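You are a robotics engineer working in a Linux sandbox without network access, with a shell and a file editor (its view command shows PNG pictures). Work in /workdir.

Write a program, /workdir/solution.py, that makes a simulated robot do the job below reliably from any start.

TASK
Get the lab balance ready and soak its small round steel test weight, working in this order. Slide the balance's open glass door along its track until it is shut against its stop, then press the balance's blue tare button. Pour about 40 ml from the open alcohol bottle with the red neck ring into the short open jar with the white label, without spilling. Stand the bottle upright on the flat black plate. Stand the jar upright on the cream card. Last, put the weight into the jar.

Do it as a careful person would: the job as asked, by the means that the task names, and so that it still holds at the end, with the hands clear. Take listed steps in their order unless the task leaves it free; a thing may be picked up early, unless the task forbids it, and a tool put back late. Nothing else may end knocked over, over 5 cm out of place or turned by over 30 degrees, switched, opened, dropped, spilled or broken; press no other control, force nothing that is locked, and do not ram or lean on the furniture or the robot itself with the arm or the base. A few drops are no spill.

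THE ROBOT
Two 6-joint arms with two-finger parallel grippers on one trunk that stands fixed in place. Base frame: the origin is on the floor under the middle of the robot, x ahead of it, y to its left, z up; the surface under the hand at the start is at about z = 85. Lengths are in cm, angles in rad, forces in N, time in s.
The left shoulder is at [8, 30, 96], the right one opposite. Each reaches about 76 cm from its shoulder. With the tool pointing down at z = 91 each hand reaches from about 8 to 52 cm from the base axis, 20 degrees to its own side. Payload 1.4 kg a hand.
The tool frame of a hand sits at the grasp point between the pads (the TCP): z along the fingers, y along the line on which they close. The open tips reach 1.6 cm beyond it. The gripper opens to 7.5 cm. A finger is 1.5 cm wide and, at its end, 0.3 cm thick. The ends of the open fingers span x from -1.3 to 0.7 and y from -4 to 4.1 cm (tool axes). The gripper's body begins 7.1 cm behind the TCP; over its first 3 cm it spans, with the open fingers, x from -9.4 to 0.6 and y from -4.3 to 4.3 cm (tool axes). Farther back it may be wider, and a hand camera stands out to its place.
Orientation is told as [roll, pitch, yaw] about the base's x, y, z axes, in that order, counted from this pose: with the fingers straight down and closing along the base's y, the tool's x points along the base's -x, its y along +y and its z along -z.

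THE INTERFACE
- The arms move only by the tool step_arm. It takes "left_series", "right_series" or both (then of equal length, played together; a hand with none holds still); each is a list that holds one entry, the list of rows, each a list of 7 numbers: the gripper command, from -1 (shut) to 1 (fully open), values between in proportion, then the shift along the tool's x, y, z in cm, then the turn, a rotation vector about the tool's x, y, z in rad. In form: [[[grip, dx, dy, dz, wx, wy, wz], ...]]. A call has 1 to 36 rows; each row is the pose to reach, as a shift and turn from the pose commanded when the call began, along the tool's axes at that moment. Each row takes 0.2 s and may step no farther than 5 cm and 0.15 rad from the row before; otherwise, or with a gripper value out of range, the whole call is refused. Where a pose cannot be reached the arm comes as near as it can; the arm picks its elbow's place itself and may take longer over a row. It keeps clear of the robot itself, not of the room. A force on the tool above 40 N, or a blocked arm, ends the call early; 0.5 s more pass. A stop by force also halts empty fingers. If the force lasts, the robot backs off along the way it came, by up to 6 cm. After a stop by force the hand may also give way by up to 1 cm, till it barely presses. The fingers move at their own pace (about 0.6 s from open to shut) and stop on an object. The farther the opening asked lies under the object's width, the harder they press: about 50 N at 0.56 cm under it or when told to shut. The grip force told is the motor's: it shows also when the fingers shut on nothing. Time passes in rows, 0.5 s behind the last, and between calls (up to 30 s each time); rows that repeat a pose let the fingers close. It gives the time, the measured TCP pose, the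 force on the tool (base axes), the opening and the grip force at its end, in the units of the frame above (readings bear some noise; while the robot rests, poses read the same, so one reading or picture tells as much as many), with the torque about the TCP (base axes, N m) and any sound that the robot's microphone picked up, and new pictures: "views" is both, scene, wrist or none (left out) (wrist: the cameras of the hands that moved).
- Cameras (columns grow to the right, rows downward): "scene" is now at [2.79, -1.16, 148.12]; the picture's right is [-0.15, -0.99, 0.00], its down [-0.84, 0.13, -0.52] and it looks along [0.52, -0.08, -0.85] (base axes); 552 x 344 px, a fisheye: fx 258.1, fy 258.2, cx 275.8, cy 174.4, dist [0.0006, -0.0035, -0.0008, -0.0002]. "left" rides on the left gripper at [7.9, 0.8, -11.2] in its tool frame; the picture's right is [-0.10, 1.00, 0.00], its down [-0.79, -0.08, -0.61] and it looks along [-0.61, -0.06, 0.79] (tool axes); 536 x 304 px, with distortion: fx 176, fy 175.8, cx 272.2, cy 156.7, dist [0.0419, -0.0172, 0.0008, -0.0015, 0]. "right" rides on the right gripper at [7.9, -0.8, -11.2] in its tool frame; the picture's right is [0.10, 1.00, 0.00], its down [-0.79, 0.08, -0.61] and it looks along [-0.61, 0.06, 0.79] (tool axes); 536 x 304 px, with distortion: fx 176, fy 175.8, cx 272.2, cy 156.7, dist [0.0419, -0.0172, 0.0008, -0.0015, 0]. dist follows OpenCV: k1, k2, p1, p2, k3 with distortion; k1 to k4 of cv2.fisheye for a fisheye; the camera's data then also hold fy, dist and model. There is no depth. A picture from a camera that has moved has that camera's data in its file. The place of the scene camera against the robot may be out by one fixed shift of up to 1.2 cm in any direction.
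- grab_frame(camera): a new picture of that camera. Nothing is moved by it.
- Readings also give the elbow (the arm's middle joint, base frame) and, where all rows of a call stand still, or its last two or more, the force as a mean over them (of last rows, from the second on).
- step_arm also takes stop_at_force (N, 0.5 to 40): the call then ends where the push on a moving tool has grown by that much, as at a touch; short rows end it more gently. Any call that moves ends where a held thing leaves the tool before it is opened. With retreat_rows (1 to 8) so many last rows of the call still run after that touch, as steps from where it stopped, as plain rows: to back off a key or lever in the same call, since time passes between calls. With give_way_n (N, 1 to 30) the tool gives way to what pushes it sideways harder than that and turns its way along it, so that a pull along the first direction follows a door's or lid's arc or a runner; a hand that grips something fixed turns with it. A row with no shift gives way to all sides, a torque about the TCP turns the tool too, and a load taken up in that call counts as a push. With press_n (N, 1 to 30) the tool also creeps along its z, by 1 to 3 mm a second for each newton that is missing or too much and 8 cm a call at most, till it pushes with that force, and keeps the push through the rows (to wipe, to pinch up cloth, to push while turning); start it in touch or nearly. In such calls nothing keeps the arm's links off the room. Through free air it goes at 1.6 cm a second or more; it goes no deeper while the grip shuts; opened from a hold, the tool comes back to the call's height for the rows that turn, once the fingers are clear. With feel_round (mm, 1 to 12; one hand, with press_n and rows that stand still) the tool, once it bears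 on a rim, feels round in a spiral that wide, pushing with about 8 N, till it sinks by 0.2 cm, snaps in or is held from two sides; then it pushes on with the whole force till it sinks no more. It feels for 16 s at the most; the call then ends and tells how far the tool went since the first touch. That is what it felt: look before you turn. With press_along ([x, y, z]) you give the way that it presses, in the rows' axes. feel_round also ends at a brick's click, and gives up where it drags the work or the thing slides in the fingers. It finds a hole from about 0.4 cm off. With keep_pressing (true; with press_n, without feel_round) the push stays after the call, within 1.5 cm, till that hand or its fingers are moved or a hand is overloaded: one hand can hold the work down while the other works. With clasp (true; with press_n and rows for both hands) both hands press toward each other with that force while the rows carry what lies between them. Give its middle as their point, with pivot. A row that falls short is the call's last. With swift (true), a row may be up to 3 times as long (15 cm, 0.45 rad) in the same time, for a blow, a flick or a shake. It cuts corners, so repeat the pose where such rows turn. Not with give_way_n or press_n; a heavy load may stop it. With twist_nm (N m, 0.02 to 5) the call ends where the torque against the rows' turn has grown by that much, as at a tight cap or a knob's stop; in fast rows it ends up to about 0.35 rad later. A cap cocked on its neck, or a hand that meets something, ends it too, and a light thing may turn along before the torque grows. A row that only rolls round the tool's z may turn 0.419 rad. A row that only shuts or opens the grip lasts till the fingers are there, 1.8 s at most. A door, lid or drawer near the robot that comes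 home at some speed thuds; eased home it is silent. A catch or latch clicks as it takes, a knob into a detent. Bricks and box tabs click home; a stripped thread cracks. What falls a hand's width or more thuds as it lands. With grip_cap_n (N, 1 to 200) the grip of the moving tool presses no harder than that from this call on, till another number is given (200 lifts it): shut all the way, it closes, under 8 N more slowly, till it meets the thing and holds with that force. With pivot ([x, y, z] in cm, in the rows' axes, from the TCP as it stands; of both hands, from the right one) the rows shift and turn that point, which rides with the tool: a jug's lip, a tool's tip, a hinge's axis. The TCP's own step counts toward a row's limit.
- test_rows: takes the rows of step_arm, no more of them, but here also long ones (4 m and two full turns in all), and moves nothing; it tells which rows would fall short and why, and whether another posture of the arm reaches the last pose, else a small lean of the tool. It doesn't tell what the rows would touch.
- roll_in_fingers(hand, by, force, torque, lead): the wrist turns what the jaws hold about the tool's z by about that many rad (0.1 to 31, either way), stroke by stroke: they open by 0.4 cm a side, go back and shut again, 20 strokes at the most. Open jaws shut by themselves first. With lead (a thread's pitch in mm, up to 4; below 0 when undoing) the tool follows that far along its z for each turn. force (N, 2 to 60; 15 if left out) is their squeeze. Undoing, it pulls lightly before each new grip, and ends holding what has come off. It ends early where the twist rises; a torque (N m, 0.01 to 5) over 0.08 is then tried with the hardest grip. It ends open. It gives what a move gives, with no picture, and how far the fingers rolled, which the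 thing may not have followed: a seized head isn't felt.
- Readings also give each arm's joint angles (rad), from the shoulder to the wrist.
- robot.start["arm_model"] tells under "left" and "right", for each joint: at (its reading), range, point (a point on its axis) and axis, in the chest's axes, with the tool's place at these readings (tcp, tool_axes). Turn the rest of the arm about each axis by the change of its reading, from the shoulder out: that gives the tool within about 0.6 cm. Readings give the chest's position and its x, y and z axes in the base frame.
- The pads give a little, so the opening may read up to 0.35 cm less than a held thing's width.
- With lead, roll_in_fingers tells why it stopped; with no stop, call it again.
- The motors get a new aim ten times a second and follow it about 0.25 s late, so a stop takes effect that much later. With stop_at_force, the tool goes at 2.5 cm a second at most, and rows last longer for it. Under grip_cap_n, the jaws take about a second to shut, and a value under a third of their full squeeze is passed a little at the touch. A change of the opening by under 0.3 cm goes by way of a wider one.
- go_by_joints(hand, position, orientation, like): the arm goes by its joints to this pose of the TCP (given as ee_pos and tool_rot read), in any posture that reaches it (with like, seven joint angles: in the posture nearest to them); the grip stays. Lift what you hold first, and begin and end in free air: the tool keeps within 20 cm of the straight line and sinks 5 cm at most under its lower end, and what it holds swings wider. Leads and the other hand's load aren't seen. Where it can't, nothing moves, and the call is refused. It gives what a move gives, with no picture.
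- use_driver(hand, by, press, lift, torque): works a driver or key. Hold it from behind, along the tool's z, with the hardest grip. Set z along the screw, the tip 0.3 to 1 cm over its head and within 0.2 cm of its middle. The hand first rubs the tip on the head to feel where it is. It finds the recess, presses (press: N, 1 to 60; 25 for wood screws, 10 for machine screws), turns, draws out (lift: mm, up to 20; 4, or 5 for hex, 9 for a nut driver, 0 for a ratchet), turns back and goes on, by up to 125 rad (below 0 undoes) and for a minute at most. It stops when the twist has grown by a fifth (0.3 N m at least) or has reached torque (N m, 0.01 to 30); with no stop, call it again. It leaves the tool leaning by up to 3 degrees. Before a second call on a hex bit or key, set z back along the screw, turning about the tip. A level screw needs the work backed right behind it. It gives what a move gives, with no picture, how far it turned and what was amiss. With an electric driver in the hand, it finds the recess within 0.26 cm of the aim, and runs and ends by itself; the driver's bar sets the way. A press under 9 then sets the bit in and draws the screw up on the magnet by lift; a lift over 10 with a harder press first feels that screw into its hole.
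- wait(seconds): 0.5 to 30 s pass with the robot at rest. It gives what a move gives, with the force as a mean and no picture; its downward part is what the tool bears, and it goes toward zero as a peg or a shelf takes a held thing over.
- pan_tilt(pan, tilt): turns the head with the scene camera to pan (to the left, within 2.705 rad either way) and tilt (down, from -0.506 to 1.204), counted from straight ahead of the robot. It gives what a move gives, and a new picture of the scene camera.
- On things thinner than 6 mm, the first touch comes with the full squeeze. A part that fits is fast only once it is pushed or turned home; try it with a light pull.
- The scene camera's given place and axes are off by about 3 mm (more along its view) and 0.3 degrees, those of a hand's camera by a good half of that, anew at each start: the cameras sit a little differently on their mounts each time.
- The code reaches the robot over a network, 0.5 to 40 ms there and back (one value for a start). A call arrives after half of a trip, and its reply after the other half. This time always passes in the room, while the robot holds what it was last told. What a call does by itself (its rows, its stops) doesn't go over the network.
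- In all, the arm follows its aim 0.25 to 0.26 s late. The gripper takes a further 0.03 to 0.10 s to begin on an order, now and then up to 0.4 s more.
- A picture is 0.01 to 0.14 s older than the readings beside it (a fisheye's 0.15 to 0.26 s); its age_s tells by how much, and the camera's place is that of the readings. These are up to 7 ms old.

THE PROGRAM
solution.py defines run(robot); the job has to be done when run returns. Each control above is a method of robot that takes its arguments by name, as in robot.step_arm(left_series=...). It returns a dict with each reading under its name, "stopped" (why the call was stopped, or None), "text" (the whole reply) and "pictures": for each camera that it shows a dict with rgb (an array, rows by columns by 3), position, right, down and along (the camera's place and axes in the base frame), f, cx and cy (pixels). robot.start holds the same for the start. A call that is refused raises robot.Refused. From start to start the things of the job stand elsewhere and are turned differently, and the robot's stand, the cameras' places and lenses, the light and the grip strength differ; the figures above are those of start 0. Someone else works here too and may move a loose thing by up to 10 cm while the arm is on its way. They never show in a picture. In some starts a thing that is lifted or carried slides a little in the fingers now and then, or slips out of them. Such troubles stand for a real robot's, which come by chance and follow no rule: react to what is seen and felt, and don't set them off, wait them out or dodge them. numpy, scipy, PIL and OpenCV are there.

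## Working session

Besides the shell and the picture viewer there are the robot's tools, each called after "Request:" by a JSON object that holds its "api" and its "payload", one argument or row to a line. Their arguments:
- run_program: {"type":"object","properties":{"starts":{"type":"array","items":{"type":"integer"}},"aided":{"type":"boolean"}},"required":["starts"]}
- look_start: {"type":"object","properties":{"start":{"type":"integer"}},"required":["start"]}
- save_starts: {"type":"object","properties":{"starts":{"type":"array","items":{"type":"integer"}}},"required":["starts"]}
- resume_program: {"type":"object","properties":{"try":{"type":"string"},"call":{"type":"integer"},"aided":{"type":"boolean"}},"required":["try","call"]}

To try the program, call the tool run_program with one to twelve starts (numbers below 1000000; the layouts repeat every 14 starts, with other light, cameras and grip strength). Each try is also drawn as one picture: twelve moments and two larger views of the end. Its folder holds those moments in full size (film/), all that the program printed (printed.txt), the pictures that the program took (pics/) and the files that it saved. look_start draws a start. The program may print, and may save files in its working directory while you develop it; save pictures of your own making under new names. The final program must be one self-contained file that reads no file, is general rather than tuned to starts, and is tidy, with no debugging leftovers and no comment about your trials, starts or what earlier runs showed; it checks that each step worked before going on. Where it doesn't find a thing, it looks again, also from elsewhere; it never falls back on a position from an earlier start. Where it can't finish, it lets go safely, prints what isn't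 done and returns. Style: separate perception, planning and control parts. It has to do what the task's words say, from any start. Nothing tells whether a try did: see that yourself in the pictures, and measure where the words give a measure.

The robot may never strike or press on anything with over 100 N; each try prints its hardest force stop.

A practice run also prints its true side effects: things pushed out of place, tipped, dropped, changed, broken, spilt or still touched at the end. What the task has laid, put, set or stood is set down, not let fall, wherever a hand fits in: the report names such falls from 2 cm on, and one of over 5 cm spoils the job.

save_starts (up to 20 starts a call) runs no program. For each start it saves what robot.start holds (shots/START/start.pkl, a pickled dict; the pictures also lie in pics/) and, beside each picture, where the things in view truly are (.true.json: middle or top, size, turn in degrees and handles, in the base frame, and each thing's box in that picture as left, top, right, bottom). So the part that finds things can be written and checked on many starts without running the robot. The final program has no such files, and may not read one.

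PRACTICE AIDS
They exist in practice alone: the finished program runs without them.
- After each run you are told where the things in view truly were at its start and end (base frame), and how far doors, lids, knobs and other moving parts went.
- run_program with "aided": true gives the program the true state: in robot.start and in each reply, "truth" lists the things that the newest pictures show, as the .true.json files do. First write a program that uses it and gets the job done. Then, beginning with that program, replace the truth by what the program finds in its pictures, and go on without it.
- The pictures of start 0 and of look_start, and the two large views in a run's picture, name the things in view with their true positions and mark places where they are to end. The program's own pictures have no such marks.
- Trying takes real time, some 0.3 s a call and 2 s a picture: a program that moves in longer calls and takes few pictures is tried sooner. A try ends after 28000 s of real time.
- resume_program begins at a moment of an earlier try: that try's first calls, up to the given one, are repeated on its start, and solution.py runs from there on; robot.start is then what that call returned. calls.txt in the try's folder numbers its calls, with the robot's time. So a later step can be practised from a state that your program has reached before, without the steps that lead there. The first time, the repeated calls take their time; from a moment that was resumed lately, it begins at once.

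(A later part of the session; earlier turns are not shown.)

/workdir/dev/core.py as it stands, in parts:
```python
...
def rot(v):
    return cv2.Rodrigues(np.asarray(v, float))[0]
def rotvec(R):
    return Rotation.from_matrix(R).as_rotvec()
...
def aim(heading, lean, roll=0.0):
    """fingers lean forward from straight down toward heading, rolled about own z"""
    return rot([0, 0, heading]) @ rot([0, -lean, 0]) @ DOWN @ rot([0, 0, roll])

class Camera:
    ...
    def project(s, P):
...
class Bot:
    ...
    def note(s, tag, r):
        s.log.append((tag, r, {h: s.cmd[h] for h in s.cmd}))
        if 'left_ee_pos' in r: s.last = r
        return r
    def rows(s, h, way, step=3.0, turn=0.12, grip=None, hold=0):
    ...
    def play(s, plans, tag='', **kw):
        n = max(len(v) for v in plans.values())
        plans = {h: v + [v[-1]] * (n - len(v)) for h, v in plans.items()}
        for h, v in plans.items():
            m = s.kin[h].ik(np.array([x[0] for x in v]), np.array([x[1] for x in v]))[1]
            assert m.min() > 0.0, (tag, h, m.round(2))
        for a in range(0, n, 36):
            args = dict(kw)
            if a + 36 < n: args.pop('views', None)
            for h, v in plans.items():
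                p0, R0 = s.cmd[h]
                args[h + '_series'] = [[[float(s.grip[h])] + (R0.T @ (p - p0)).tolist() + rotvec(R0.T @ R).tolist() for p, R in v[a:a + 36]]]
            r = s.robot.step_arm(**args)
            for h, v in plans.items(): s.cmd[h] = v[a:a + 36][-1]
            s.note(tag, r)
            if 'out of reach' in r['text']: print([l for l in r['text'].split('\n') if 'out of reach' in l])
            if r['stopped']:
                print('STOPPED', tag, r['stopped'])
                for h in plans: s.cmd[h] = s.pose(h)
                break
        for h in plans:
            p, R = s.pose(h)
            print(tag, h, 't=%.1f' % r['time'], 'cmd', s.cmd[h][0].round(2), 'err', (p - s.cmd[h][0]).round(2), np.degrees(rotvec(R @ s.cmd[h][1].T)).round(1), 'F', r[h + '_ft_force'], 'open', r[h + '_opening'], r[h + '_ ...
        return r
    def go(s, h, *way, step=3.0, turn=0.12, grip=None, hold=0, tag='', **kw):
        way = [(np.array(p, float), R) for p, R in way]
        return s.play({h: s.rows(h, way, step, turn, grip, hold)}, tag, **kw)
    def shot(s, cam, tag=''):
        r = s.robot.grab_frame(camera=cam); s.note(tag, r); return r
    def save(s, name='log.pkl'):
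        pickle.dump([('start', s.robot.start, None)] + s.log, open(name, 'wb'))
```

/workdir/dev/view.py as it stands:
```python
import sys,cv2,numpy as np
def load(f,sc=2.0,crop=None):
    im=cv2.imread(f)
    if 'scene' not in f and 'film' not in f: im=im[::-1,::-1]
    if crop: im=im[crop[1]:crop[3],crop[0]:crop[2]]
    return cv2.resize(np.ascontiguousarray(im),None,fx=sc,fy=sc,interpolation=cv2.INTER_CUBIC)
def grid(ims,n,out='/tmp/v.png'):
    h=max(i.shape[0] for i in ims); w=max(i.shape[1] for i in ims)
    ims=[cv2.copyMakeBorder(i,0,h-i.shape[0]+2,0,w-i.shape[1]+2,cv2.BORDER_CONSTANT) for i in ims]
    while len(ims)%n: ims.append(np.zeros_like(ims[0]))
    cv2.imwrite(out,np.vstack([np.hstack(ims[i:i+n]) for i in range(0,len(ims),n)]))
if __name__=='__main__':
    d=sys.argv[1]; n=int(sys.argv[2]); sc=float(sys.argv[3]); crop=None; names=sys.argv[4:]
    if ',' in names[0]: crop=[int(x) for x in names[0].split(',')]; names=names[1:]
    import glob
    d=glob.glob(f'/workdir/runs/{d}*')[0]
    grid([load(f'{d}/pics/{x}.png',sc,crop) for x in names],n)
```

Request:
{"api": "run_program", "payload": {
  "starts": [0],
  "aided": true
}}

```text
start 0: the program ran to its end; ended at 48 s after 31 calls; force stops 0; side effects: alcohol bottle is still touched; picture: runs/005_start0/film.png
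truly, at the start (base frame, cm): lab balance side door middle [70.1, 0.9, 104.2], slid to 10.8 (shut 0.0, open 10.8); alcohol bottle middle [55.9, -15.9, 91.4], turned 14.0 degrees; nozzle tip jar middle [49.6, 17.3, 89.4], turned -38.0 degrees; black shim plate middle [48.3, -8.5, 85.1], turned -114.0 degrees; lot card middle [45.3, 6.9, 85.0], turned -70.0 degrees; test weight middle [43.1, 34.9, 86.8], turned 108.0 degrees; lab beaker middle [56.0, -25.0, 89.7], turned -90.0 degrees; nozzle tip middle [50.0, -46.0, 86.5], turned -90.0 degrees; sponge middle [61.0, -41.0, 86.6]; curing box cord middle [70.8, 44.4, 85.8]; lid middle [75.0, -25.0, 85.8], turned -90.0 degrees; curing box plug middle [75.8, 40.0, 90.2], turned -90.0 degrees; balance pan middle [73.6, 15.2, 94.3], turned -150.0 degrees; lab balance middle [72.3, 17.5, 100.5], turned -150.0 degrees; degreaser spray bottle middle [77.0, -47.0, 96.2], turned 110.0 degrees; pre-inked stamp middle [50.0, 70.0, 88.7], turned -90.0 degrees
truly, at the end (base frame, cm): lab balance side door middle [70.1, 0.9, 104.2], slid to 10.8 (shut 0.0, open 10.8); lab balance tare button middle [62.4, 22.6, 91.1], slid to -0.0 (shut 0.0, open 0.2); alcohol bottle middle [51.4, 13.2, 92.2], turned 33.0 degrees; nozzle tip jar middle [49.4, 20.3, 89.4], turned -42.0 degrees; black shim plate middle [48.3, -8.5, 85.1], turned -114.0 degrees; lot card middle [45.3, 6.9, 85.0], turned -70.0 degrees; test weight middle [43.1, 34.9, 86.8], turned 108.0 degrees; balance pan middle [73.6, 15.2, 94.3], turned -150.0 degrees; lab balance middle [72.3, 17.5, 100.5], turned -150.0 degrees; curing box plug middle [75.8, 40.0, 90.2], turned -90.0 degrees; printer power switch middle [82.5, -5.5, 97.0], turned to 90.0 degrees (shut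 0.0, open 90.0); white print button middle [79.0, -11.5, 96.6], slid to -0.0 (shut 0.0, open 0.4); curing box cord middle [70.8, 44.4, 85.8]; label printer middle [81.3, -9.5, 90.5], turned -90.0 degrees; lab beaker middle [56.0, -25.0, 89.7], turned -90.0 degrees
truly, parts that move: lab balance side door slides from 0 (shut) to 108 (open) mm: 108 at the start, 108 to 108 on the way, 108 at the end; white print button slides from 0 (shut) to 4 (open) mm: -0 at the start, -0 to -0 on the way, -0 at the end; lab balance tare button slides from 0 (shut) to 2 (open) mm: -0 at the start, -0 to -0 on the way, -0 at the end; printer power switch turns from 0 (shut) to 90 (open) degrees: 90 at the start, 90 to 90 on the way, 90 at the end
'centre': [49.6, 17.7, 89.4], 'size': [5.6, 5.6, 8.8], 'yaw': -35.0, 'tilt': 0, 'foot_top_z': [85.0, 93.8]} []
['right hand out of reach, approached as far as the arm can: row 3 (row 3: the arm would meet the other arm; short by 0.3 cm and 0.052 rad)']
tilt74 right t=35.5 cmd [53.67 11.92 97.37] err [-0.04 -0.07 -1.65] [13.8 10.7  0.3] F [0.8, -0.9, 0.6] open 6.2 49.4
{'name': 'alcohol bottle', 'centre': [53.5, 11.1, 95.0], 'size': [6.2, 6.2, 12.8], 'yaw': 33.0, 'tilt': 56, 'foot_top_z': [88.9, 101.2]} {'name': 'nozzle tip jar', 'centre': [49.6, 17.7, 89.4], 'size': [5.6, 5.6, 8.8], 'yaw': -35.0, 'tilt': 0, 'foot_top_z': [85.0, 93.8]} []
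['right hand out of reach, approached as far as the arm can: row 3 (row 3: the arm would meet the other arm; short by 0.3 cm and 0.052 rad)']
tilt77 right t=36.8 cmd [53.67 11.93 97.68] err [-0.04 -0.07 -1.96] [16.3 12.4  0.2] F [-1.3, -1.5, 1.1] open 6.2 50.1
{'name': 'alcohol bottle', 'centre': [53.5, 11.1, 95.0], 'size': [6.2, 6.2, 12.8], 'yaw': 33.0, 'tilt': 56, 'foot_top_z': [88.9, 101.2]} {'name': 'nozzle tip jar', 'centre': [49.6, 17.7, 89.4], 'size': [5.6, 5.6, 8.8], 'yaw': -35.0, 'tilt': 0, 'foot_top_z': [85.0, 93.8]} []
['right hand out of reach, approached as far as the arm can: row 3 (row 3: the arm would meet the other arm; short by 0.3 cm and 0.052 rad)']
tilt80 right t=38.0 cmd [53.65 11.95 98.  ] err [-0.02 -0.09 -2.28] [18.8 14.1  0.2] F [0.0, -1.0, 2.0] open 6.2 49.6
{'name': 'alcohol bottle', 'centre': [53.5, 11.1, 95.0], 'size': [6.2, 6.2, 12.8], 'yaw': 33.0, 'tilt': 56, 'foot_top_z': [88.9, 101.2]} {'name': 'nozzle tip jar', 'centre': [49.6, 17.8, 89.4], 'size': [5.6, 5.6, 8.8], 'yaw': -35.0, 'tilt': 0, 'foot_top_z': [85.0, 93.8]} []
tilt60 right t=41.4 cmd [53.58 12.05 95.9 ] err [-0.69  0.44 -3.34] [16.8 13.8 -0.5] F [1.8, 2.9, -1.9] open 6.2 49.3
{'name': 'alcohol bottle', 'centre': [52.5, 12.2, 91.6], 'size': [6.2, 6.2, 12.8], 'yaw': 32.0, 'tilt': 38, 'foot_top_z': [84.6, 98.6]} {'name': 'nozzle tip jar', 'centre': [49.4, 20.1, 89.4], 'size': [5.6, 5.6, 8.8], 'yaw': -42.0, 'tilt': 0, 'foot_top_z': [85.0, 93.8]} []
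tilt0 right t=47.6 cmd [52.92 12.99 97.51] err [-0.67 -0.37 -4.37] [15.1 15.7 -1.1] F [3.4, 3.9, -2.9] open 6.2 50.0
{'name': 'alcohol bottle', 'centre': [51.4, 13.2, 92.2], 'size': [6.2, 6.2, 12.8], 'yaw': 33.0, 'tilt': 22, 'foot_top_z': [84.9, 99.6]} {'name': 'nozzle tip jar', 'centre': [49.4, 20.3, 89.4], 'size': [5.6, 5.6, 8.8], 'yaw': -42.0, 'tilt': 0, 'foot_top_z': [85.0, 93.8]} []
```

```bash
cd /workdir/dev; head -24 ../runs/005_start0/printed.txt | cut -c1-260; ls ../runs/005_start0/pics/*.png | xargs -n1 basename | tr '\n' ' '
```

```text
park left t=3.0 cmd [ 35.  28. 100.] err [ 0.02 -0.04  0.07] [0.3 0.5 0.1] F [2.2, -0.3, 2.3] open 7.49 0.0
park right t=3.0 cmd [ 38. -22. 100.] err [ 0.11 -0.12 -0.04] [ 0.2  0.4 -0.5] F [3.8, -0.4, 1.8] open 7.52 0.0
observer left t=5.5 cmd [41. 24. 95.] err [-0.3   0.12 -0.16] [0.2 0.4 0.4] F [-6.8, 0.9, -2.1] open 7.49 0.0
bottle right t=9.2 cmd [ 56.3 -15.8  91.7] err [-0.08 -0.16  0.33] [-0.1 -0.7  0.1] F [-4.1, -2.2, -1.8] open 7.52 0.1
shut right t=11.2 cmd [ 56.3 -15.8  91.7] err [-0.06 -0.16  0.31] [-0.  -0.6  0.2] F [-4.7, -1.2, -0.1] open 6.16 50.2
{'name': 'alcohol bottle', 'centre': [55.9, -15.9, 91.4], 'size': [6.2, 6.2, 12.8], 'yaw': 14.0, 'tilt': 0, 'foot_top_z': [85.0, 97.8]}
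lift right t=13.4 cmd [ 56.3 -15.8  99. ] err [-0.62 -0.33 -2.37] [-1.1  3.3  0.1] F [-0.2, -0.5, -4.3] open 6.2 50.0
{'name': 'alcohol bottle', 'centre': [55.3, -16.1, 95.9], 'size': [6.2, 6.2, 12.8], 'yaw': 14.0, 'tilt': 4, 'foot_top_z': [89.3, 102.5]}
over right t=18.2 cmd [52.92 12.99 97.51] err [-0.39 -0.62 -1.05] [-1.5  1.6  0.3] F [-9.0, -9.3, -5.0] open 6.2 50.4
tilt30 right t=22.4 cmd [53.59 12.04 96.15] err [-0.35 -0.38 -0.8 ] [-0.9  2.   0.2] F [-1.6, -1.4, -0.1] open 6.2 49.4
{'name': 'alcohol bottle', 'centre': [53.0, 11.3, 94.4], 'size': [6.2, 6.2, 12.8], 'yaw': 33.0, 'tilt': 29, 'foot_top_z': [87.2, 101.6]} {'name': 'nozzle tip jar', 'centre': [49.5, 17.6, 89.4], 'size': [5.6, 5.6, 8.8], 'yaw': -37.0, 'tilt': 0, 'foot_top_z': [8
tilt50 right t=25.8 cmd [53.68 11.91 95.9 ] err [-0.19 -0.17 -0.64] [-0.5  1.7  0.2] F [1.5, -1.1, -0.1] open 6.2 50.1
{'name': 'alcohol bottle', 'centre': [53.4, 11.1, 94.5], 'size': [6.2, 6.2, 12.8], 'yaw': 33.0, 'tilt': 49, 'foot_top_z': [87.9, 101.0]} {'name': 'nozzle tip jar', 'centre': [49.5, 17.6, 89.4], 'size': [5.6, 5.6, 8.8], 'yaw': -37.0, 'tilt': 0, 'foot_top_z': [8
tilt58 right t=29.6 cmd [53.61 12.01 95.9 ] err [ 0.02 -0.18 -0.18] [0.6 1.6 0.4] F [0.2, -0.4, 1.3] open 6.2 50.2
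{'name': 'alcohol bottle', 'centre': [53.5, 11.1, 95.0], 'size': [6.2, 6.2, 12.8], 'yaw': 33.0, 'tilt': 56, 'foot_top_z': [88.9, 101.2]} {'name': 'nozzle tip jar', 'centre': [49.6, 17.7, 89.4], 'size': [5.6, 5.6, 8.8], 'yaw': -35.0, 'tilt': 0, 'foot_top_z': [8
['right hand out of reach, approached as far as the arm can: row 3 (row 3: the arm would meet the other arm; short by 0.1 cm and 0.052 rad)']
tilt62 right t=30.8 cmd [53.6  12.01 96.11] err [ 0.03 -0.17 -0.39] [3.9 3.9 0.3] F [-0.4, -0.5, 0.7] open 6.2 50.0
{'name': 'alcohol bottle', 'centre': [53.5, 11.1, 95.0], 'size': [6.2, 6.2, 12.8], 'yaw': 33.0, 'tilt': 56, 'foot_top_z': [88.9, 101.2]} {'name': 'nozzle tip jar', 'centre': [49.6, 17.7, 89.4], 'size': [5.6, 5.6, 8.8], 'yaw': -35.0, 'tilt': 0, 'foot_top_z': [8
['right hand out of reach, approached as far as the arm can: row 3 (row 3: the arm would meet the other arm; short by 0.3 cm and 0.052 rad)']
tilt65 right t=32.0 cmd [53.64 11.97 96.42] err [-0.01 -0.13 -0.7 ] [6.4 5.6 0.4] F [1.0, -0.3, 0.5] open 6.2 49.4
{'name': 'alcohol bottle', 'centre': [53.5, 11.1, 95.0], 'size': [6.2, 6.2, 12.8], 'yaw': 33.0, 'tilt': 56, 'foot_top_z': [88.9, 101.2]} {'name': 'nozzle tip jar', 'centre': [49.6, 17.7, 89.4], 'size': [5.6, 5.6, 8.8], 'yaw': -35.0, 'tilt': 0, 'foot_top_z': [8
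['right hand out of reach, approached as far as the arm can: row 3 (row 3: the arm would meet the other arm; short by 0.4 cm and 0.052 rad)']
tilt68 right t=33.2 cmd [53.66 11.94 96.74] err [-0.03 -0.1  -1.02] [8.9 7.3 0.4] F [0.3, -0.8, 0.5] open 6.2 50.0
{'name': 'alcohol bottle', 'centre': [53.5, 11.1, 95.0], 'size': [6.2, 6.2, 12.8], 'yaw': 33.0, 'tilt': 56, 'foot_top_z': [88.9, 101.2]} {'name': 'nozzle tip jar', 'centre': [49.6, 17.7, 89.4], 'size': [5.6, 5.6, 8.8], 'yaw': -35.0, 'tilt': 0, 'foot_top_z': [8
000_left.png 000_right.png 000_scene.png 002_scene.png 003_left.png 004_right.png 006_right.png 006_scene.png 007_right.png 007_scene.png 008_right.png 008_scene.png 009_right.png 009_scene.png 010_left.png 011_right.png 011_scene.png 012_left.png 013_right.png 013_scene.png 014_left.png 015_right.png 015_scene.png 016_left.png 017_right.png 017_scene.png 018_left.png 019_right.png 019_scene.png 020_left.png 021_right.png 021_scene.png 022_left.png 023_right.png 023_scene.png 024_left.png 025_right.png 025_scene.png 026_left.png 027_right.png 027_scene.png 028_left.png 029_right.png 029_scene.png 030_left.png 031_right.png 031_scene.png 032_left.png 
```

```bash
cd /workdir/dev; python3 view.py 005 2 2.2 70,20,460,290 007_right 009_right 013_right 014_left
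```

```text
(no output)
```

View /tmp/v.png

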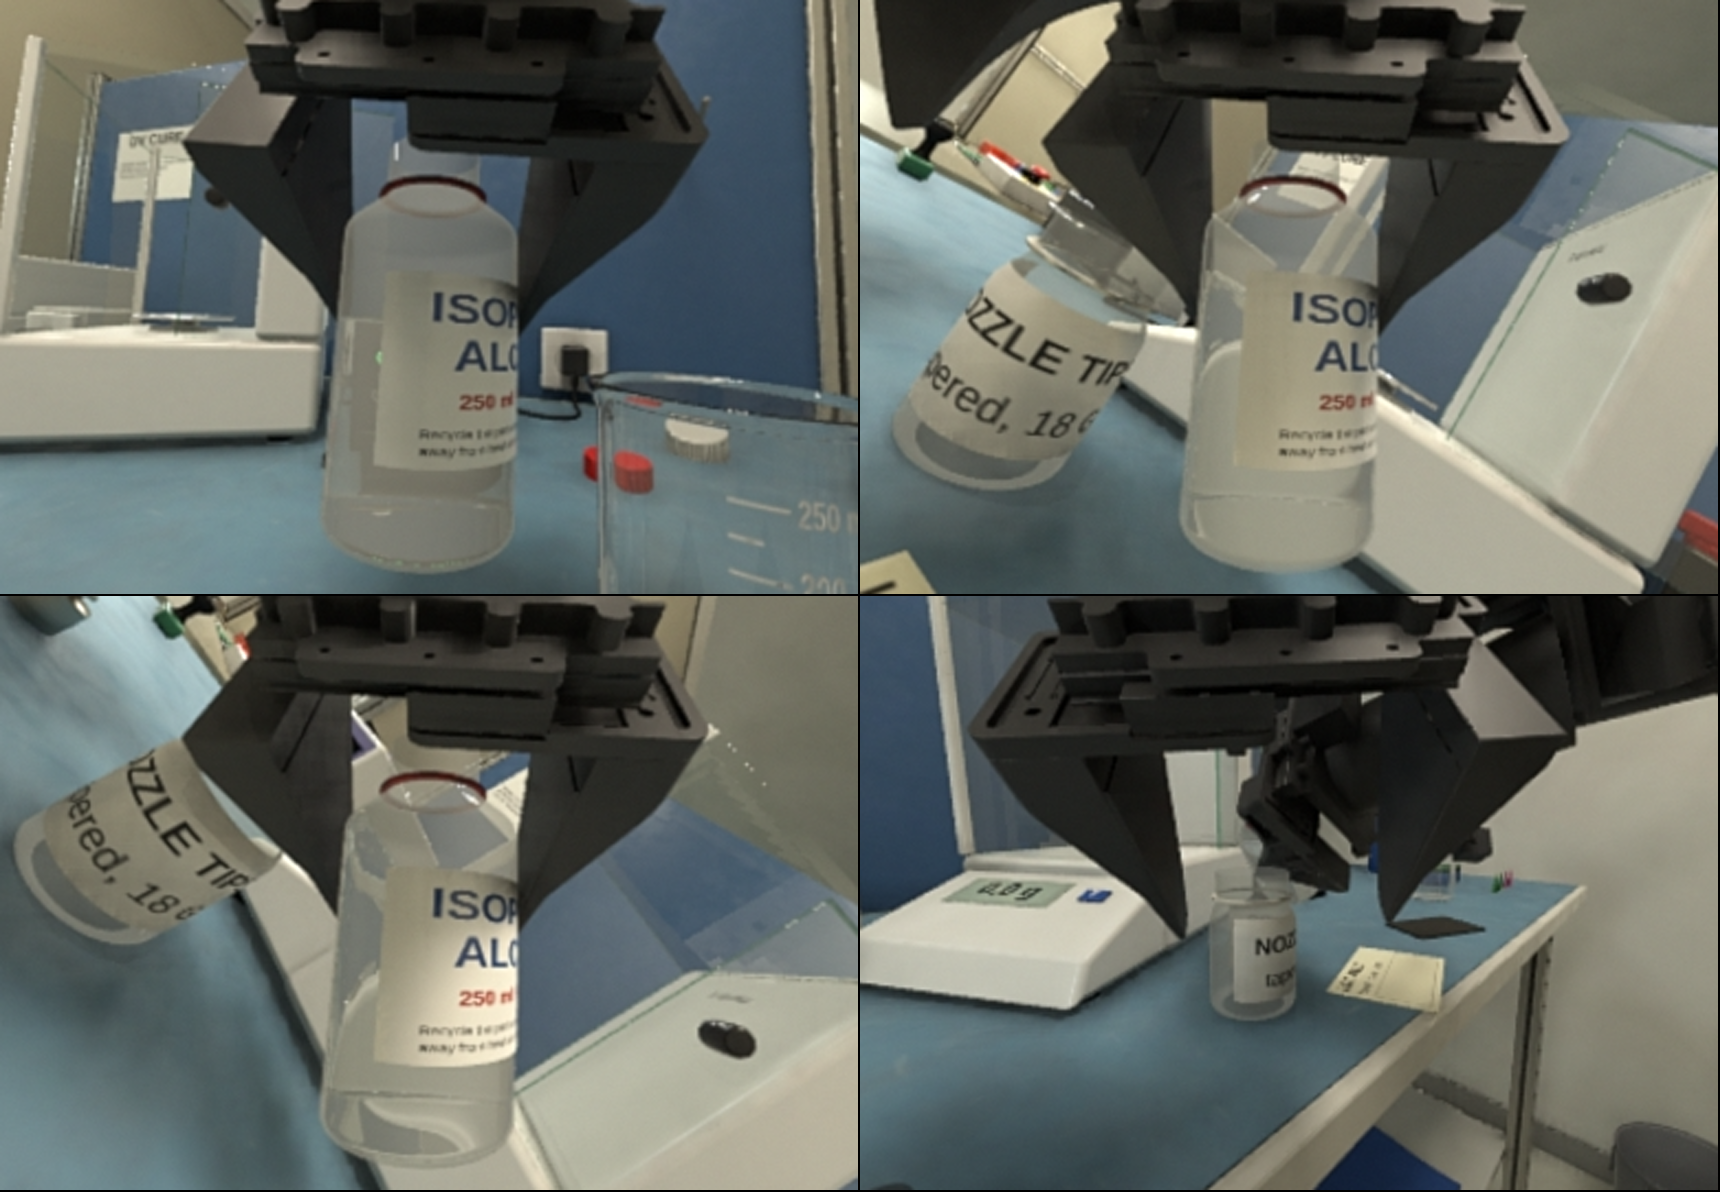

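```bash
cd /workdir/dev; cat > ov.py <<'E'
from core import *
from view import grid
import glob,json
def loadlog(n):
    d=glob.glob(f'/workdir/runs/{n}*')[0]
    return pickle.load(open(d+'/log.pkl','rb'))
def circle(c,r,z,n=40):
    a=np.linspace(0,2*np.pi,n); return np.c_[c[0]+r*np.cos(a),c[1]+r*np.sin(a),np.full(n,z)]
def rect(c,sz,yaw,z):
    a=np.radians(yaw); R=np.array([[np.cos(a),-np.sin(a)],[np.sin(a),np.cos(a)]])
    k=np.array([[1,1],[1,-1],[-1,-1],[-1,1],[1,1]])*np.array(sz[:2])/2
    P=np.concatenate([np.linspace(k[i],k[i+1],10) for i in range(4)])@R.T+c[:2]
    return np.c_[P,np.full(len(P),z)]
def shapes(things):
    out=[]
    for t in things:
        n=t['name']; c=np.array(t['centre'])
        if n=='alcohol bottle': out+=[circle(c,3.1,85),circle(c,1.9,96.2),circle(c,1.7,97.8)]
        if n=='nozzle tip jar': out+=[circle(c,2.8,85),circle(c,2.4,93.8)]
        if n=='lab beaker': out+=[circle(c,3.5,85),circle(c,3.5,94.5)]
        if n=='test weight': out+=[circle(c,1.2,85),circle(c,.7,88.6)]
        if n in('black shim plate','lot card'): out+=[rect(c,t['size'],t['yaw'],t['foot_top_z'][1])]
        if n=='lab balance': out+=[rect(c,t['size'],t['yaw'],85.8)]
        if n=='balance pan': out+=[circle(c,4.5,95.1)]
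        if 'handles' in t: out+=[circle(t['handles'][0],.15,t['handles'][0][2])]
    return out
def draw(cam,curves,sc=3,crop=None,col=(0,255,0),flip=None):
    im=cv2.resize(cam.rgb[...,::-1].copy(),None,fx=sc,fy=sc,interpolation=cv2.INTER_CUBIC)
    for P in curves:
        ok=((P-cam.p)@cam.R[:,2]>1).all()
        if ok: cv2.polylines(im,[(((cam.project(P)+.5)*sc-.5)*16).astype(np.int32)],False,col,1,cv2.LINE_AA,4)
    if not cam.fish if flip is None else flip: im=im[::-1,::-1]
    if crop: im=im[int(crop[1]*sc):int(crop[3]*sc),int(crop[0]*sc):int(crop[2]*sc)]
    return np.ascontiguousarray(im)
if __name__=='__main__':
    L=loadlog('004'); T=L[0][1]['truth']
    ims=[]
    for tag,r,c in L:
        for k,p in r.get('pictures',{}).items():
            if (tag,k) in [('jar','left'),('bottle far','right'),('knob','right'),('pan','scene')]:
                ims.append(draw(Camera(p),shapes(T),1.6) if k!='scene' else draw(Camera(p),shapes(T),3,(150,70,435,232)))
    grid(ims,2)
E
python3 ov.py
```

```text
(no output)
```

View /tmp/v.png

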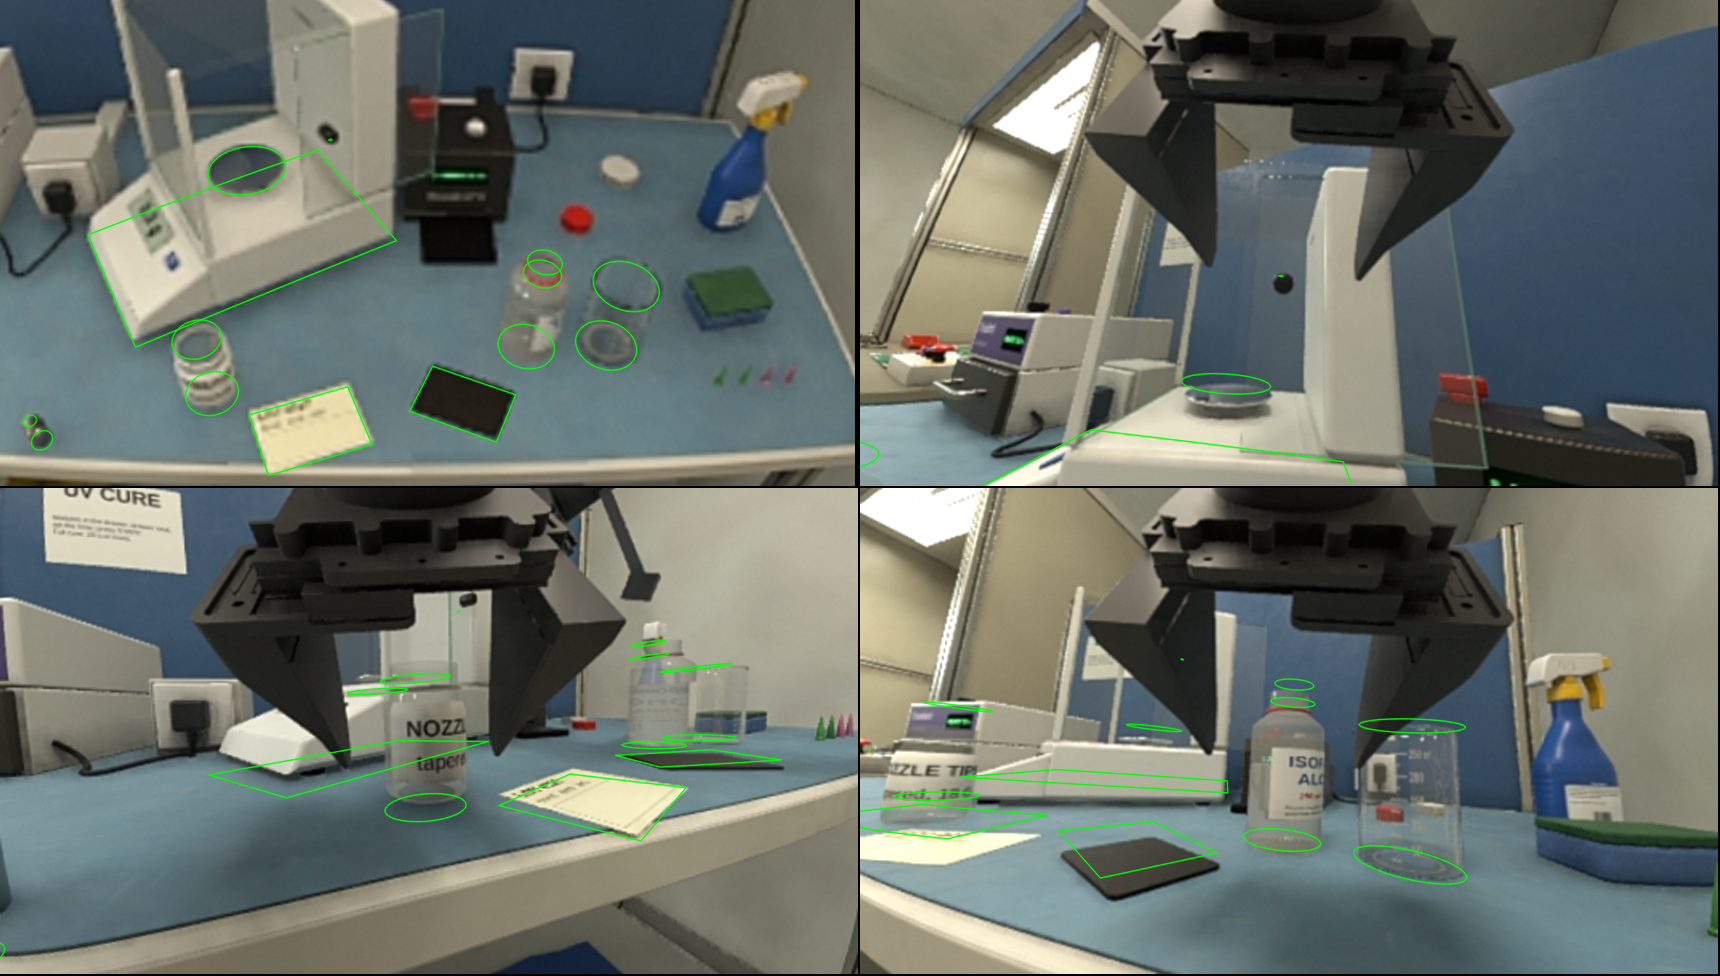

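```bash
cd /workdir/dev; python3 - <<'E'
s=open('core.py').read()
s=s.replace("            if r['stopped']:\n","            if r['stopped'] or 'out of reach' in r['text']:\n")
s=s.replace("    def shot(s","""    def bias(s, h):
        p, R = s.pose(h); return s.cmd[h][0] - p, s.cmd[h][1] @ R.T
    def glide(s, h, *way, **kw):
        dp, dR = s.bias(h)
        return s.go(h, *[(np.array(p) + dp, dR @ R) for p, R in way], **kw)
    def settle(s, h, p, R, n=3, tol=0.15, **kw):
        for _ in range(n):
            q, Q = s.pose(h)
            e = np.linalg.norm(q - p); a = np.degrees(np.linalg.norm(rotvec(Q @ R.T)))
            print('   settle', (q - p).round(2), np.degrees(rotvec(Q @ R.T)).round(1))
            if e < tol and a < 0.6: break
            s.glide(h, (p, R), hold=1, tag='settle', **kw)
    def shot(s""")
open('core.py','w').write(s)
E
cat > e4.py <<'E'
def truth(r, name):
    for t in r.get('truth', []):
        if t['name'] == name: return t['centre'], t['tilt']
def run(robot):
    b = Bot(robot)
    try:
        D = np.radians
        A = np.array
        r = b.play({'left': b.rows('left', [(A([39.7, 30, 98.]), aim(0, 0.1)), (A([45, 36, 100.]), aim(-0.5, D(45)))]),
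                    'right': b.rows('right', [(A([39.7, -30, 98.]), aim(0, 0.1)), (A([38, -22, 100.]), aim(D(16), D(55)))])}, 'park')
        r = b.note('pan', robot.pan_tilt(pan=0.1, tilt=0.85))
        b.go('left', ([50, 30, 91], aim(D(-75), D(55))), tag='observer', views='wrist')
        b.go('right', ([46, -18.7, 91], aim(D(16), D(60))), ([56.3, -15.8, 90.7], aim(D(16), D(60))), step=1.5, tag='bottle', views='wrist')
        r = b.go('right', b.cmd['right'], grip=-1, hold=5, tag='shut', views='both')
        p, R = b.pose('right')
        foot = R.T @ (A([55.9, -15.9, 85]) - p); ax = R.T @ A([0, 0, 1.])
        Rb = R
        r = b.go('right', ([56.3, -15.8, 97], Rb), step=1.0, tag='lift')
        for i in range(3):
            r = b.note('wait', robot.wait(seconds=1)); print(r['right_ee_pos'], r['right_tool_rot'], r['right_ft_force'])
        b.settle('right', A([56.3, -15.8, 97]), Rb, 5)
        head = D(35)
        h = A([np.cos(head), np.sin(head), 0]); u = A([-np.sin(head), np.cos(head), 0])
        R1 = rot([0, 0, head - D(16)]) @ R
        lip_t = foot + 12.8 * ax + R1.T @ u * 1.6
        def pose(th):
            R = rot(-h * D(th)) @ R1
            lip = A([49.6, 17.3, 93.8 + 3.6]) - 0.8 * u + A([0, 0, 1.]) * max(0, 60 - th) * 0.06 - u * max(0, 60 - th) * 0.09
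            return lip - R @ lip_t, R
        r = b.glide('right', ([50, 0, 97], R1), pose(0), step=1.5, tag='over', views='both')
        b.settle('right', *pose(0))
        last = 0
        for th in [30, 55, 62, 66, 70, 73, 76, 79, 82, 45, 0]:
            way = [pose(t) for t in np.linspace(last, th, int(abs(th - last) / (3 if abs(th - last) > 10 else 1)) + 1)[1:]]
            r = b.glide('right', *way, tag='tilt%d' % th, hold=0, views='both'); last = th
            a = b.pose('right')[1] @ ax
            print('  ', np.degrees(np.arccos(a[2])).round(1), (b.pose('right')[0] - pose(th)[0]).round(2), truth(r, 'alcohol bottle'), truth(r, 'nozzle tip jar'), [l for l in r['text'].split('\n') if 'sound' in l or 'hear' in l])
            b.shot('left', 'obs%d' % th)
            r = b.note('wait', robot.wait(seconds=3))
            a = b.pose('right')[1] @ ax
            print('  ', np.degrees(np.arccos(a[2])).round(1), [l for l in r['text'].split('\n') if 'sound' in l or 'hear' in l])
    finally:
        b.save()
E
cat core.py e4.py > ../solution.py
```

```text
(no output)
```

Request:
{"api": "run_program", "payload": {
  "starts": [0],
  "aided": true
}}

```text
start 0: the program ran to its end; ended at 88 s after 48 calls; force stops 0; side effects: alcohol bottle is still touched; picture: runs/006_start0/film.png
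truly, at the start (base frame, cm): lab balance side door middle [70.1, 0.9, 104.2], slid to 10.8 (shut 0.0, open 10.8); alcohol bottle middle [55.9, -15.9, 91.4], turned 14.0 degrees; nozzle tip jar middle [49.6, 17.3, 89.4], turned -38.0 degrees; black shim plate middle [48.3, -8.5, 85.1], turned -114.0 degrees; lot card middle [45.3, 6.9, 85.0], turned -70.0 degrees; test weight middle [43.1, 34.9, 86.8], turned 108.0 degrees; lab beaker middle [56.0, -25.0, 89.7], turned -90.0 degrees; nozzle tip middle [50.0, -46.0, 86.5], turned -90.0 degrees; sponge middle [61.0, -41.0, 86.6]; curing box cord middle [70.8, 44.4, 85.8]; lid middle [75.0, -25.0, 85.8], turned -90.0 degrees; curing box plug middle [75.8, 40.0, 90.2], turned -90.0 degrees; balance pan middle [73.6, 15.2, 94.3], turned -150.0 degrees; lab balance middle [72.3, 17.5, 100.5], turned -150.0 degrees; degreaser spray bottle middle [77.0, -47.0, 96.2], turned 110.0 degrees; pre-inked stamp middle [50.0, 70.0, 88.7], turned -90.0 degrees
truly, at the end (base frame, cm): lab balance side door middle [70.1, 0.9, 104.2], slid to 10.8 (shut 0.0, open 10.8); lab balance tare button middle [62.4, 22.6, 91.1], slid to -0.0 (shut 0.0, open 0.2); alcohol bottle middle [53.7, 11.1, 93.8], turned 34.0 degrees; nozzle tip jar middle [49.4, 18.7, 89.4], turned -42.0 degrees; black shim plate middle [48.3, -8.5, 85.1], turned -114.0 degrees; lot card middle [45.3, 6.9, 85.0], turned -70.0 degrees; test weight middle [43.1, 34.9, 86.8], turned 108.0 degrees; balance pan middle [73.6, 15.2, 94.3], turned -150.0 degrees; lab balance middle [72.3, 17.5, 100.5], turned -150.0 degrees; curing box plug middle [75.8, 40.0, 90.2], turned -90.0 degrees; printer power switch middle [82.5, -5.5, 97.0], turned to 90.0 degrees (shut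 0.0, open 90.0); white print button middle [79.0, -11.5, 96.6], slid to -0.0 (shut 0.0, open 0.4); label printer middle [81.3, -9.5, 90.5], turned -90.0 degrees; lab beaker middle [56.1, -25.1, 89.7], turned -92.0 degrees; pre-inked stamp middle [50.0, 70.0, 88.7], turned -90.0 degrees; curing box drawer middle [73.6, 64.0, 88.2], slid to 0.0 (shut 0.0, open 16.0)
truly, parts that move: lab balance side door slides from 0 (shut) to 108 (open) mm: 108 at the start, 108 to 108 on the way, 108 at the end; purple start button slides from 0 (shut) to 4 (open) mm: -0 at the start, -0 to -0 on the way, -0 at the end; curing box drawer slides from 0 (shut) to 160 (open) mm: 0 at the start, 0 to 0 on the way, 0 at the end; lab balance tare button slides from 0 (shut) to 2 (open) mm: -0 at the start, -0 to -0 on the way, -0 at the end; printer power switch turns from 0 (shut) to 90 (open) degrees: 90 at the start, 90 to 90 on the way, 90 at the end; white print button slides from 0 (shut) to 4 (open) mm: -0 at the start, -0 to -0 on the way, -0 at the end
 -0.32  0.61] [-0.6 -1.3  0.6]
settle right t=28.2 cmd [54.89 11.56 95.33] err [-0.42 -0.59 -1.25] [-1.6  1.5  0.3] F [-5.7, -4.9, -2.4] open 6.15 49.7
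   settle [ 0.07  0.03 -0.13] [-0.  -0.2 -0.1]
tilt30 right t=30.8 cmd [55.08 11.15 95.45] err [-0.45 -0.65 -1.32] [-1.5  2.4  0.2] F [0.6, 1.0, -0.7] open 6.15 49.9
   29.3 [-0.04 -0.06 -0.07] ([54.1, 10.6, 94.1], 29) ([49.6, 17.3, 89.4], 0) []
   29.3 []
tilt55 right t=36.5 cmd [54.78 11.67 96.59] err [-0.19 -0.42 -1.1 ] [-1.3  2.2  0.2] F [-4.9, -6.7, -1.1] open 6.15 50.4
   55.0 [0.27 0.2  0.24] ([54.0, 11.2, 95.4], 54) ([49.6, 17.4, 89.4], 0) []
   54.9 []
tilt62 right t=42.0 cmd [54.4  11.6  96.85] err [ 0.   -0.19 -0.57] [-0.4  1.3  0.3] F [2.3, 2.6, 0.2] open 6.15 50.1
   62.0 [0.19 0.19 0.51] ([53.8, 11.4, 96.1], 61) ([49.6, 17.4, 89.4], 0) []
   62.0 []
tilt66 right t=46.9 cmd [54.29 11.33 96.92] err [ 0.06 -0.24 -0.6 ] [-0.6  1.3  0.2] F [-2.1, -3.9, 0.8] open 6.15 49.3
   66.1 [ 0.09 -0.05  0.07] ([53.8, 11.0, 96.2], 65) ([49.6, 17.4, 89.4], 0) []
   66.1 []
tilt70 right t=51.9 cmd [54.25 11.32 97.33] err [ 0.07 -0.15 -0.44] [-0.5  1.4  0.5] F [0.6, -0.4, 0.9] open 6.15 49.9
   69.9 [0.02 0.08 0.15] ([53.8, 11.1, 96.7], 69) ([49.6, 17.4, 89.4], 0) []
   69.9 []
tilt73 right t=56.6 cmd [54.24 11.22 97.65] err [ 0.08 -0.14 -0.49] [-0.5  1.2  0.3] F [-1.0, -1.4, -1.3] open 6.15 49.8
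   73.1 [0.01 0.01 0.06] ([53.8, 11.0, 97.0], 72) ([49.6, 17.4, 89.4], 0) []
   73.1 []
tilt76 right t=61.3 cmd [54.27 11.17 98.01] err [ 0.07 -0.21 -0.67] [-0.8  1.3  0.1] F [-1.1, -2.7, 1.0] open 6.15 50.1
   76.2 [ 0.02 -0.1  -0.13] ([53.8, 10.8, 97.2], 75) ([49.6, 17.4, 89.4], 0) []
   76.2 []
tilt79 right t=66.1 cmd [54.25 11.26 98.53] err [ 0.1  -0.24 -0.77] [-0.7  1.6  0.1] F [-4.4, -5.6, 1.1] open 6.15 49.7
   78.8 [ 0.04 -0.05 -0.08] ([53.8, 10.9, 97.6], 78) ([49.6, 17.4, 89.4], 0) []
   78.8 []
tilt82 right t=70.8 cmd [54.21 11.31 98.97] err [ 0.14 -0.24 -0.35] [-0.5  1.   0.1] F [-1.2, -4.7, 1.1] open 6.15 49.4
   82.2 [ 0.06 -0.03  0.42] ([53.8, 10.9, 98.4], 81) ([49.6, 17.4, 89.4], 0) []
   82.2 []
tilt45 right t=77.3 cmd [54.41 10.98 95.12] err [-0.16  0.11 -1.51] [-1.1  0.7 -0. ] F [3.2, 6.2, -2.6] open 6.13 49.7
   45.6 [-0.29  0.34 -1.14] ([53.5, 11.4, 93.5], 45) ([49.4, 18.7, 89.4], 0) []
   45.7 []
tilt0 right t=84.5 cmd [54.56 10.86 95.74] err [-0.27 -0.15 -1.95] [-2.2  1.6  0.2] F [6.0, 5.1, -2.0] open 6.13 49.9
   1.3 [-0.11 -0.23 -0.42] ([53.7, 11.1, 93.8], 2) ([49.4, 18.7, 89.4], 0) []
   1.3 []
```

```bash
cd /workdir/dev; head -28 ../runs/006_start0/printed.txt | cut -c1-200; cat > lv.py <<'E'
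import sys
from ov import *
def pics(run,cam,tags=None):
    out=[]
    for tag,r,c in loadlog(run):
        p=r.get('pictures',{}).get(cam)
        if p is not None and (tags is None or tag in tags): out.append((tag,Camera(p),r))
    return out
def show(items,n,sc,crop,gain=1.0):
    ims=[]
    for tag,c,r in items:
        im=draw(c,[],sc,crop)
        if gain!=1: im=np.clip((im.astype(float)-im.mean())*gain+128,0,255).astype(np.uint8)
        cv2.putText(im,tag,(4,16),0,.55,(0,255,255),1,cv2.LINE_AA); ims.append(im)
    grid(ims,n)
if __name__=='__main__':
    a=sys.argv
    show(pics(a[1],a[2],a[6:] or None),int(a[3]),float(a[4]),[int(x) for x in a[5].split(',')])
E
python3 lv.py 006 left 4 3 200,80,345,230 obs55 obs66 obs70 obs73 obs76 obs79 obs82 obs0
```

```text
park left t=3.1 cmd [ 45.  36. 100.] err [ 0.09 -0.08 -0.14] [-0.   0.7  0.3] F [4.9, 1.1, 2.3] open 7.49 0.0
park right t=3.1 cmd [ 38. -22. 100.] err [ 0.05 -0.14 -0.06] [ 0.1  0.4 -0.4] F [2.1, 1.7, 2.0] open 7.52 0.0
observer left t=6.3 cmd [50. 30. 91.] err [-0.16  0.21  0.18] [ 0.9 -0.2  0.5] F [-8.9, -3.5, -0.7] open 7.49 0.1
bottle right t=10.3 cmd [ 56.3 -15.8  90.7] err [-0.1  -0.18  0.33] [ 0.  -0.5  0.2] F [-6.1, -2.5, 0.5] open 7.52 0.0
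shut right t=12.2 cmd [ 56.3 -15.8  90.7] err [-0.08 -0.18  0.31] [-0.1 -0.5  0. ] F [-4.3, -1.4, 0.8] open 6.13 49.9
lift right t=14.2 cmd [ 56.3 -15.8  97. ] err [-0.71 -0.39 -2.28] [-1.   3.6  0. ] F [0.4, 0.5, -3.9] open 6.15 50.2
[55.6, -16.19, 94.73] [-0.005, -0.991, 0.285] [-0.4, -1.0, -3.8]
[55.61, -16.18, 94.75] [-0.005, -0.991, 0.285] [0.3, -0.1, -2.9]
[55.62, -16.18, 94.77] [-0.005, -0.991, 0.285] [0.1, 0.1, -4.4]
   settle [-0.68 -0.38 -2.23] [-1.   3.6  0. ]
settle right t=19.7 cmd [ 56.98 -15.42  99.23] err [-0.9  -0.46 -2.58] [-1.3  4.2 -0. ] F [0.1, -1.9, -3.6] open 6.15 49.6
   settle [-0.22 -0.08 -0.35] [-0.3  0.6 -0.1]
settle right t=20.6 cmd [ 57.2  -15.34  99.58] err [-0.73 -0.43 -2.25] [-1.2  3.8 -0. ] F [1.8, 1.0, -1.4] open 6.15 49.9
   settle [0.17 0.03 0.33] [ 0.1 -0.4  0. ]
settle right t=21.6 cmd [ 57.03 -15.37  99.25] err [-0.51 -0.38 -1.83] [-1.1  3.2 -0.1] F [3.5, 2.0, -0.7] open 6.15 50.4
   settle [0.22 0.05 0.42] [ 0.2 -0.5 -0.1]
settle right t=22.5 cmd [ 56.81 -15.42  98.83] err [-0.45 -0.3  -1.73] [-1.   2.9 -0.1] F [3.5, 0.2, -1.1] open 6.15 50.4
   settle [0.06 0.08 0.1 ] [ 0.  -0.3  0. ]
over right t=27.3 cmd [54.85 11.24 95.94] err [-0.48 -0.62 -1.12] [-1.6  1.6  0.5] F [-10.0, -8.4, -2.7] open 6.15 49.7
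   settle [-0.03 -0.32  0.61] [-0.6 -1.3  0.6]
settle right t=28.2 cmd [54.89 11.56 95.33] err [-0.42 -0.59 -1.25] [-1.6  1.5  0.3] F [-5.7, -4.9, -2.4] open 6.15 49.7
   settle [ 0.07  0.03 -0.13] [-0.  -0.2 -0.1]
tilt30 right t=30.8 cmd [55.08 11.15 95.45] err [-0.45 -0.65 -1.32] [-1.5  2.4  0.2] F [0.6, 1.0, -0.7] open 6.15 49.9
   29.3 [-0.04 -0.06 -0.07] ([54.1, 10.6, 94.1], 29) ([49.6, 17.3, 89.4], 0) []
   29.3 []
tilt55 right t=36.5 cmd [54.78 11.67 96.59] err [-0.19 -0.42 -1.1 ] [-1.3  2.2  0.2] F [-4.9, -6.7, -1.1] open 6.15 50.4
   55.0 [0.27 0.2  0.24] ([54.0, 11.2, 95.4], 54) ([49.6, 17.4, 89.4], 0) []
   54.9 []
```

View /tmp/v.png

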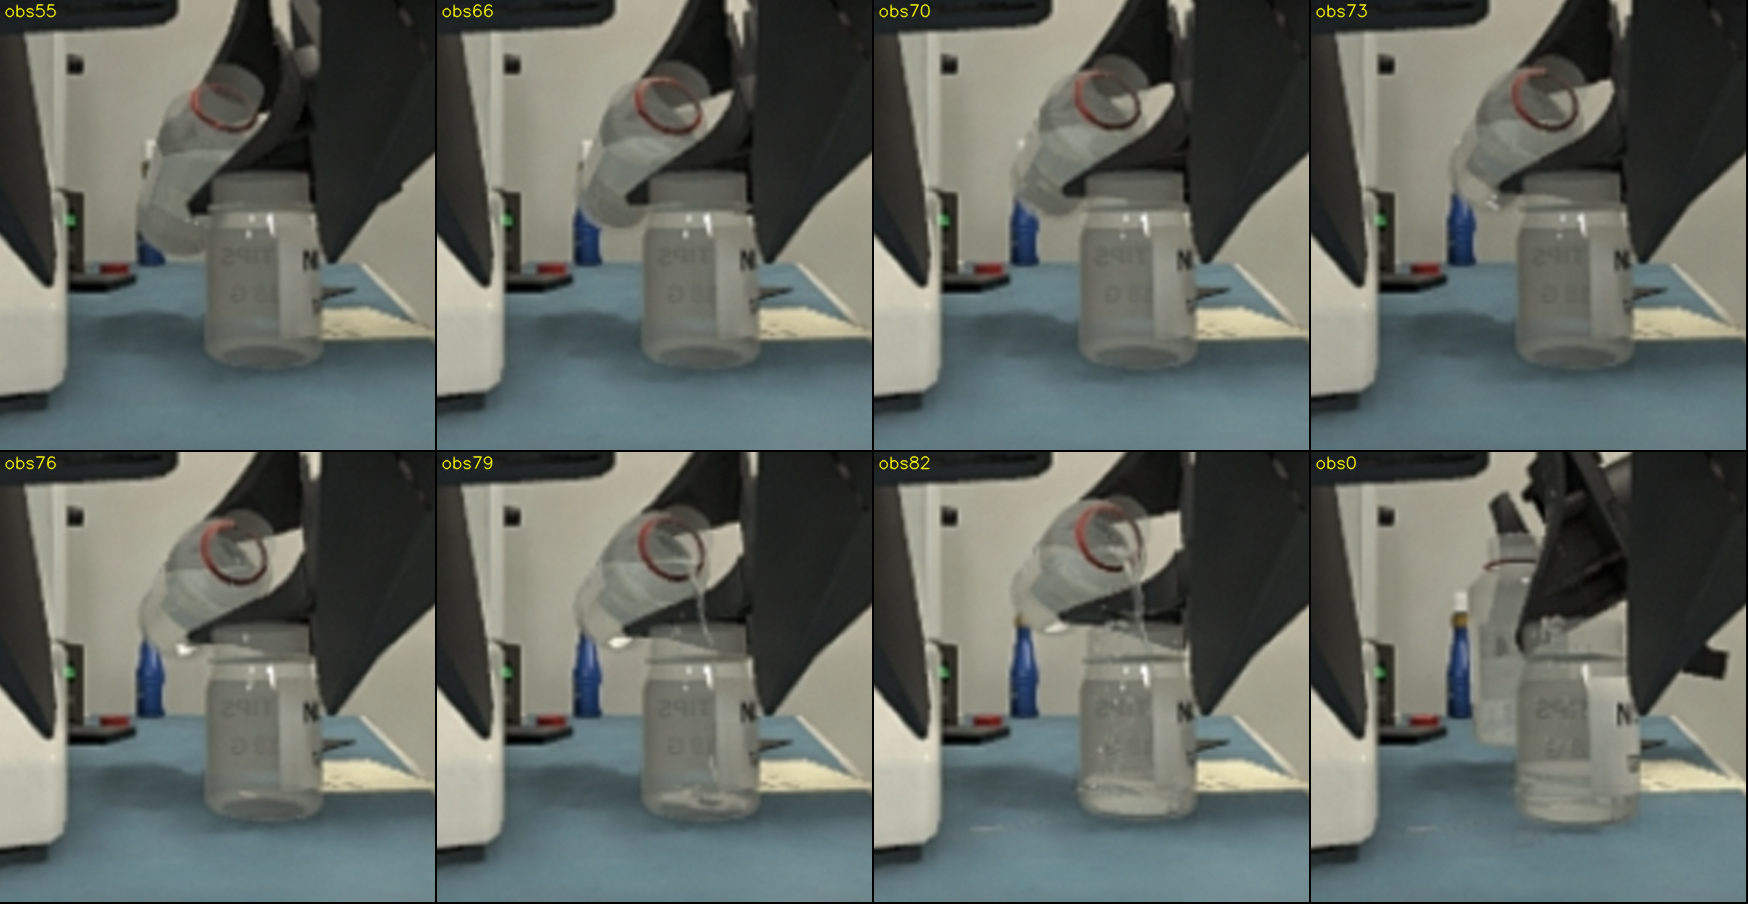

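```bash
cd /workdir/dev; python3 lv.py 006 right 2 2.4 50,30,400,280 shut tilt76 tilt82 tilt0; cp /tmp/v.png /tmp/v1.png;  python3 lv.py 006 scene 4 4.5 215,130,315,230 over tilt55 tilt82 tilt0
```

```text
(no output)
```

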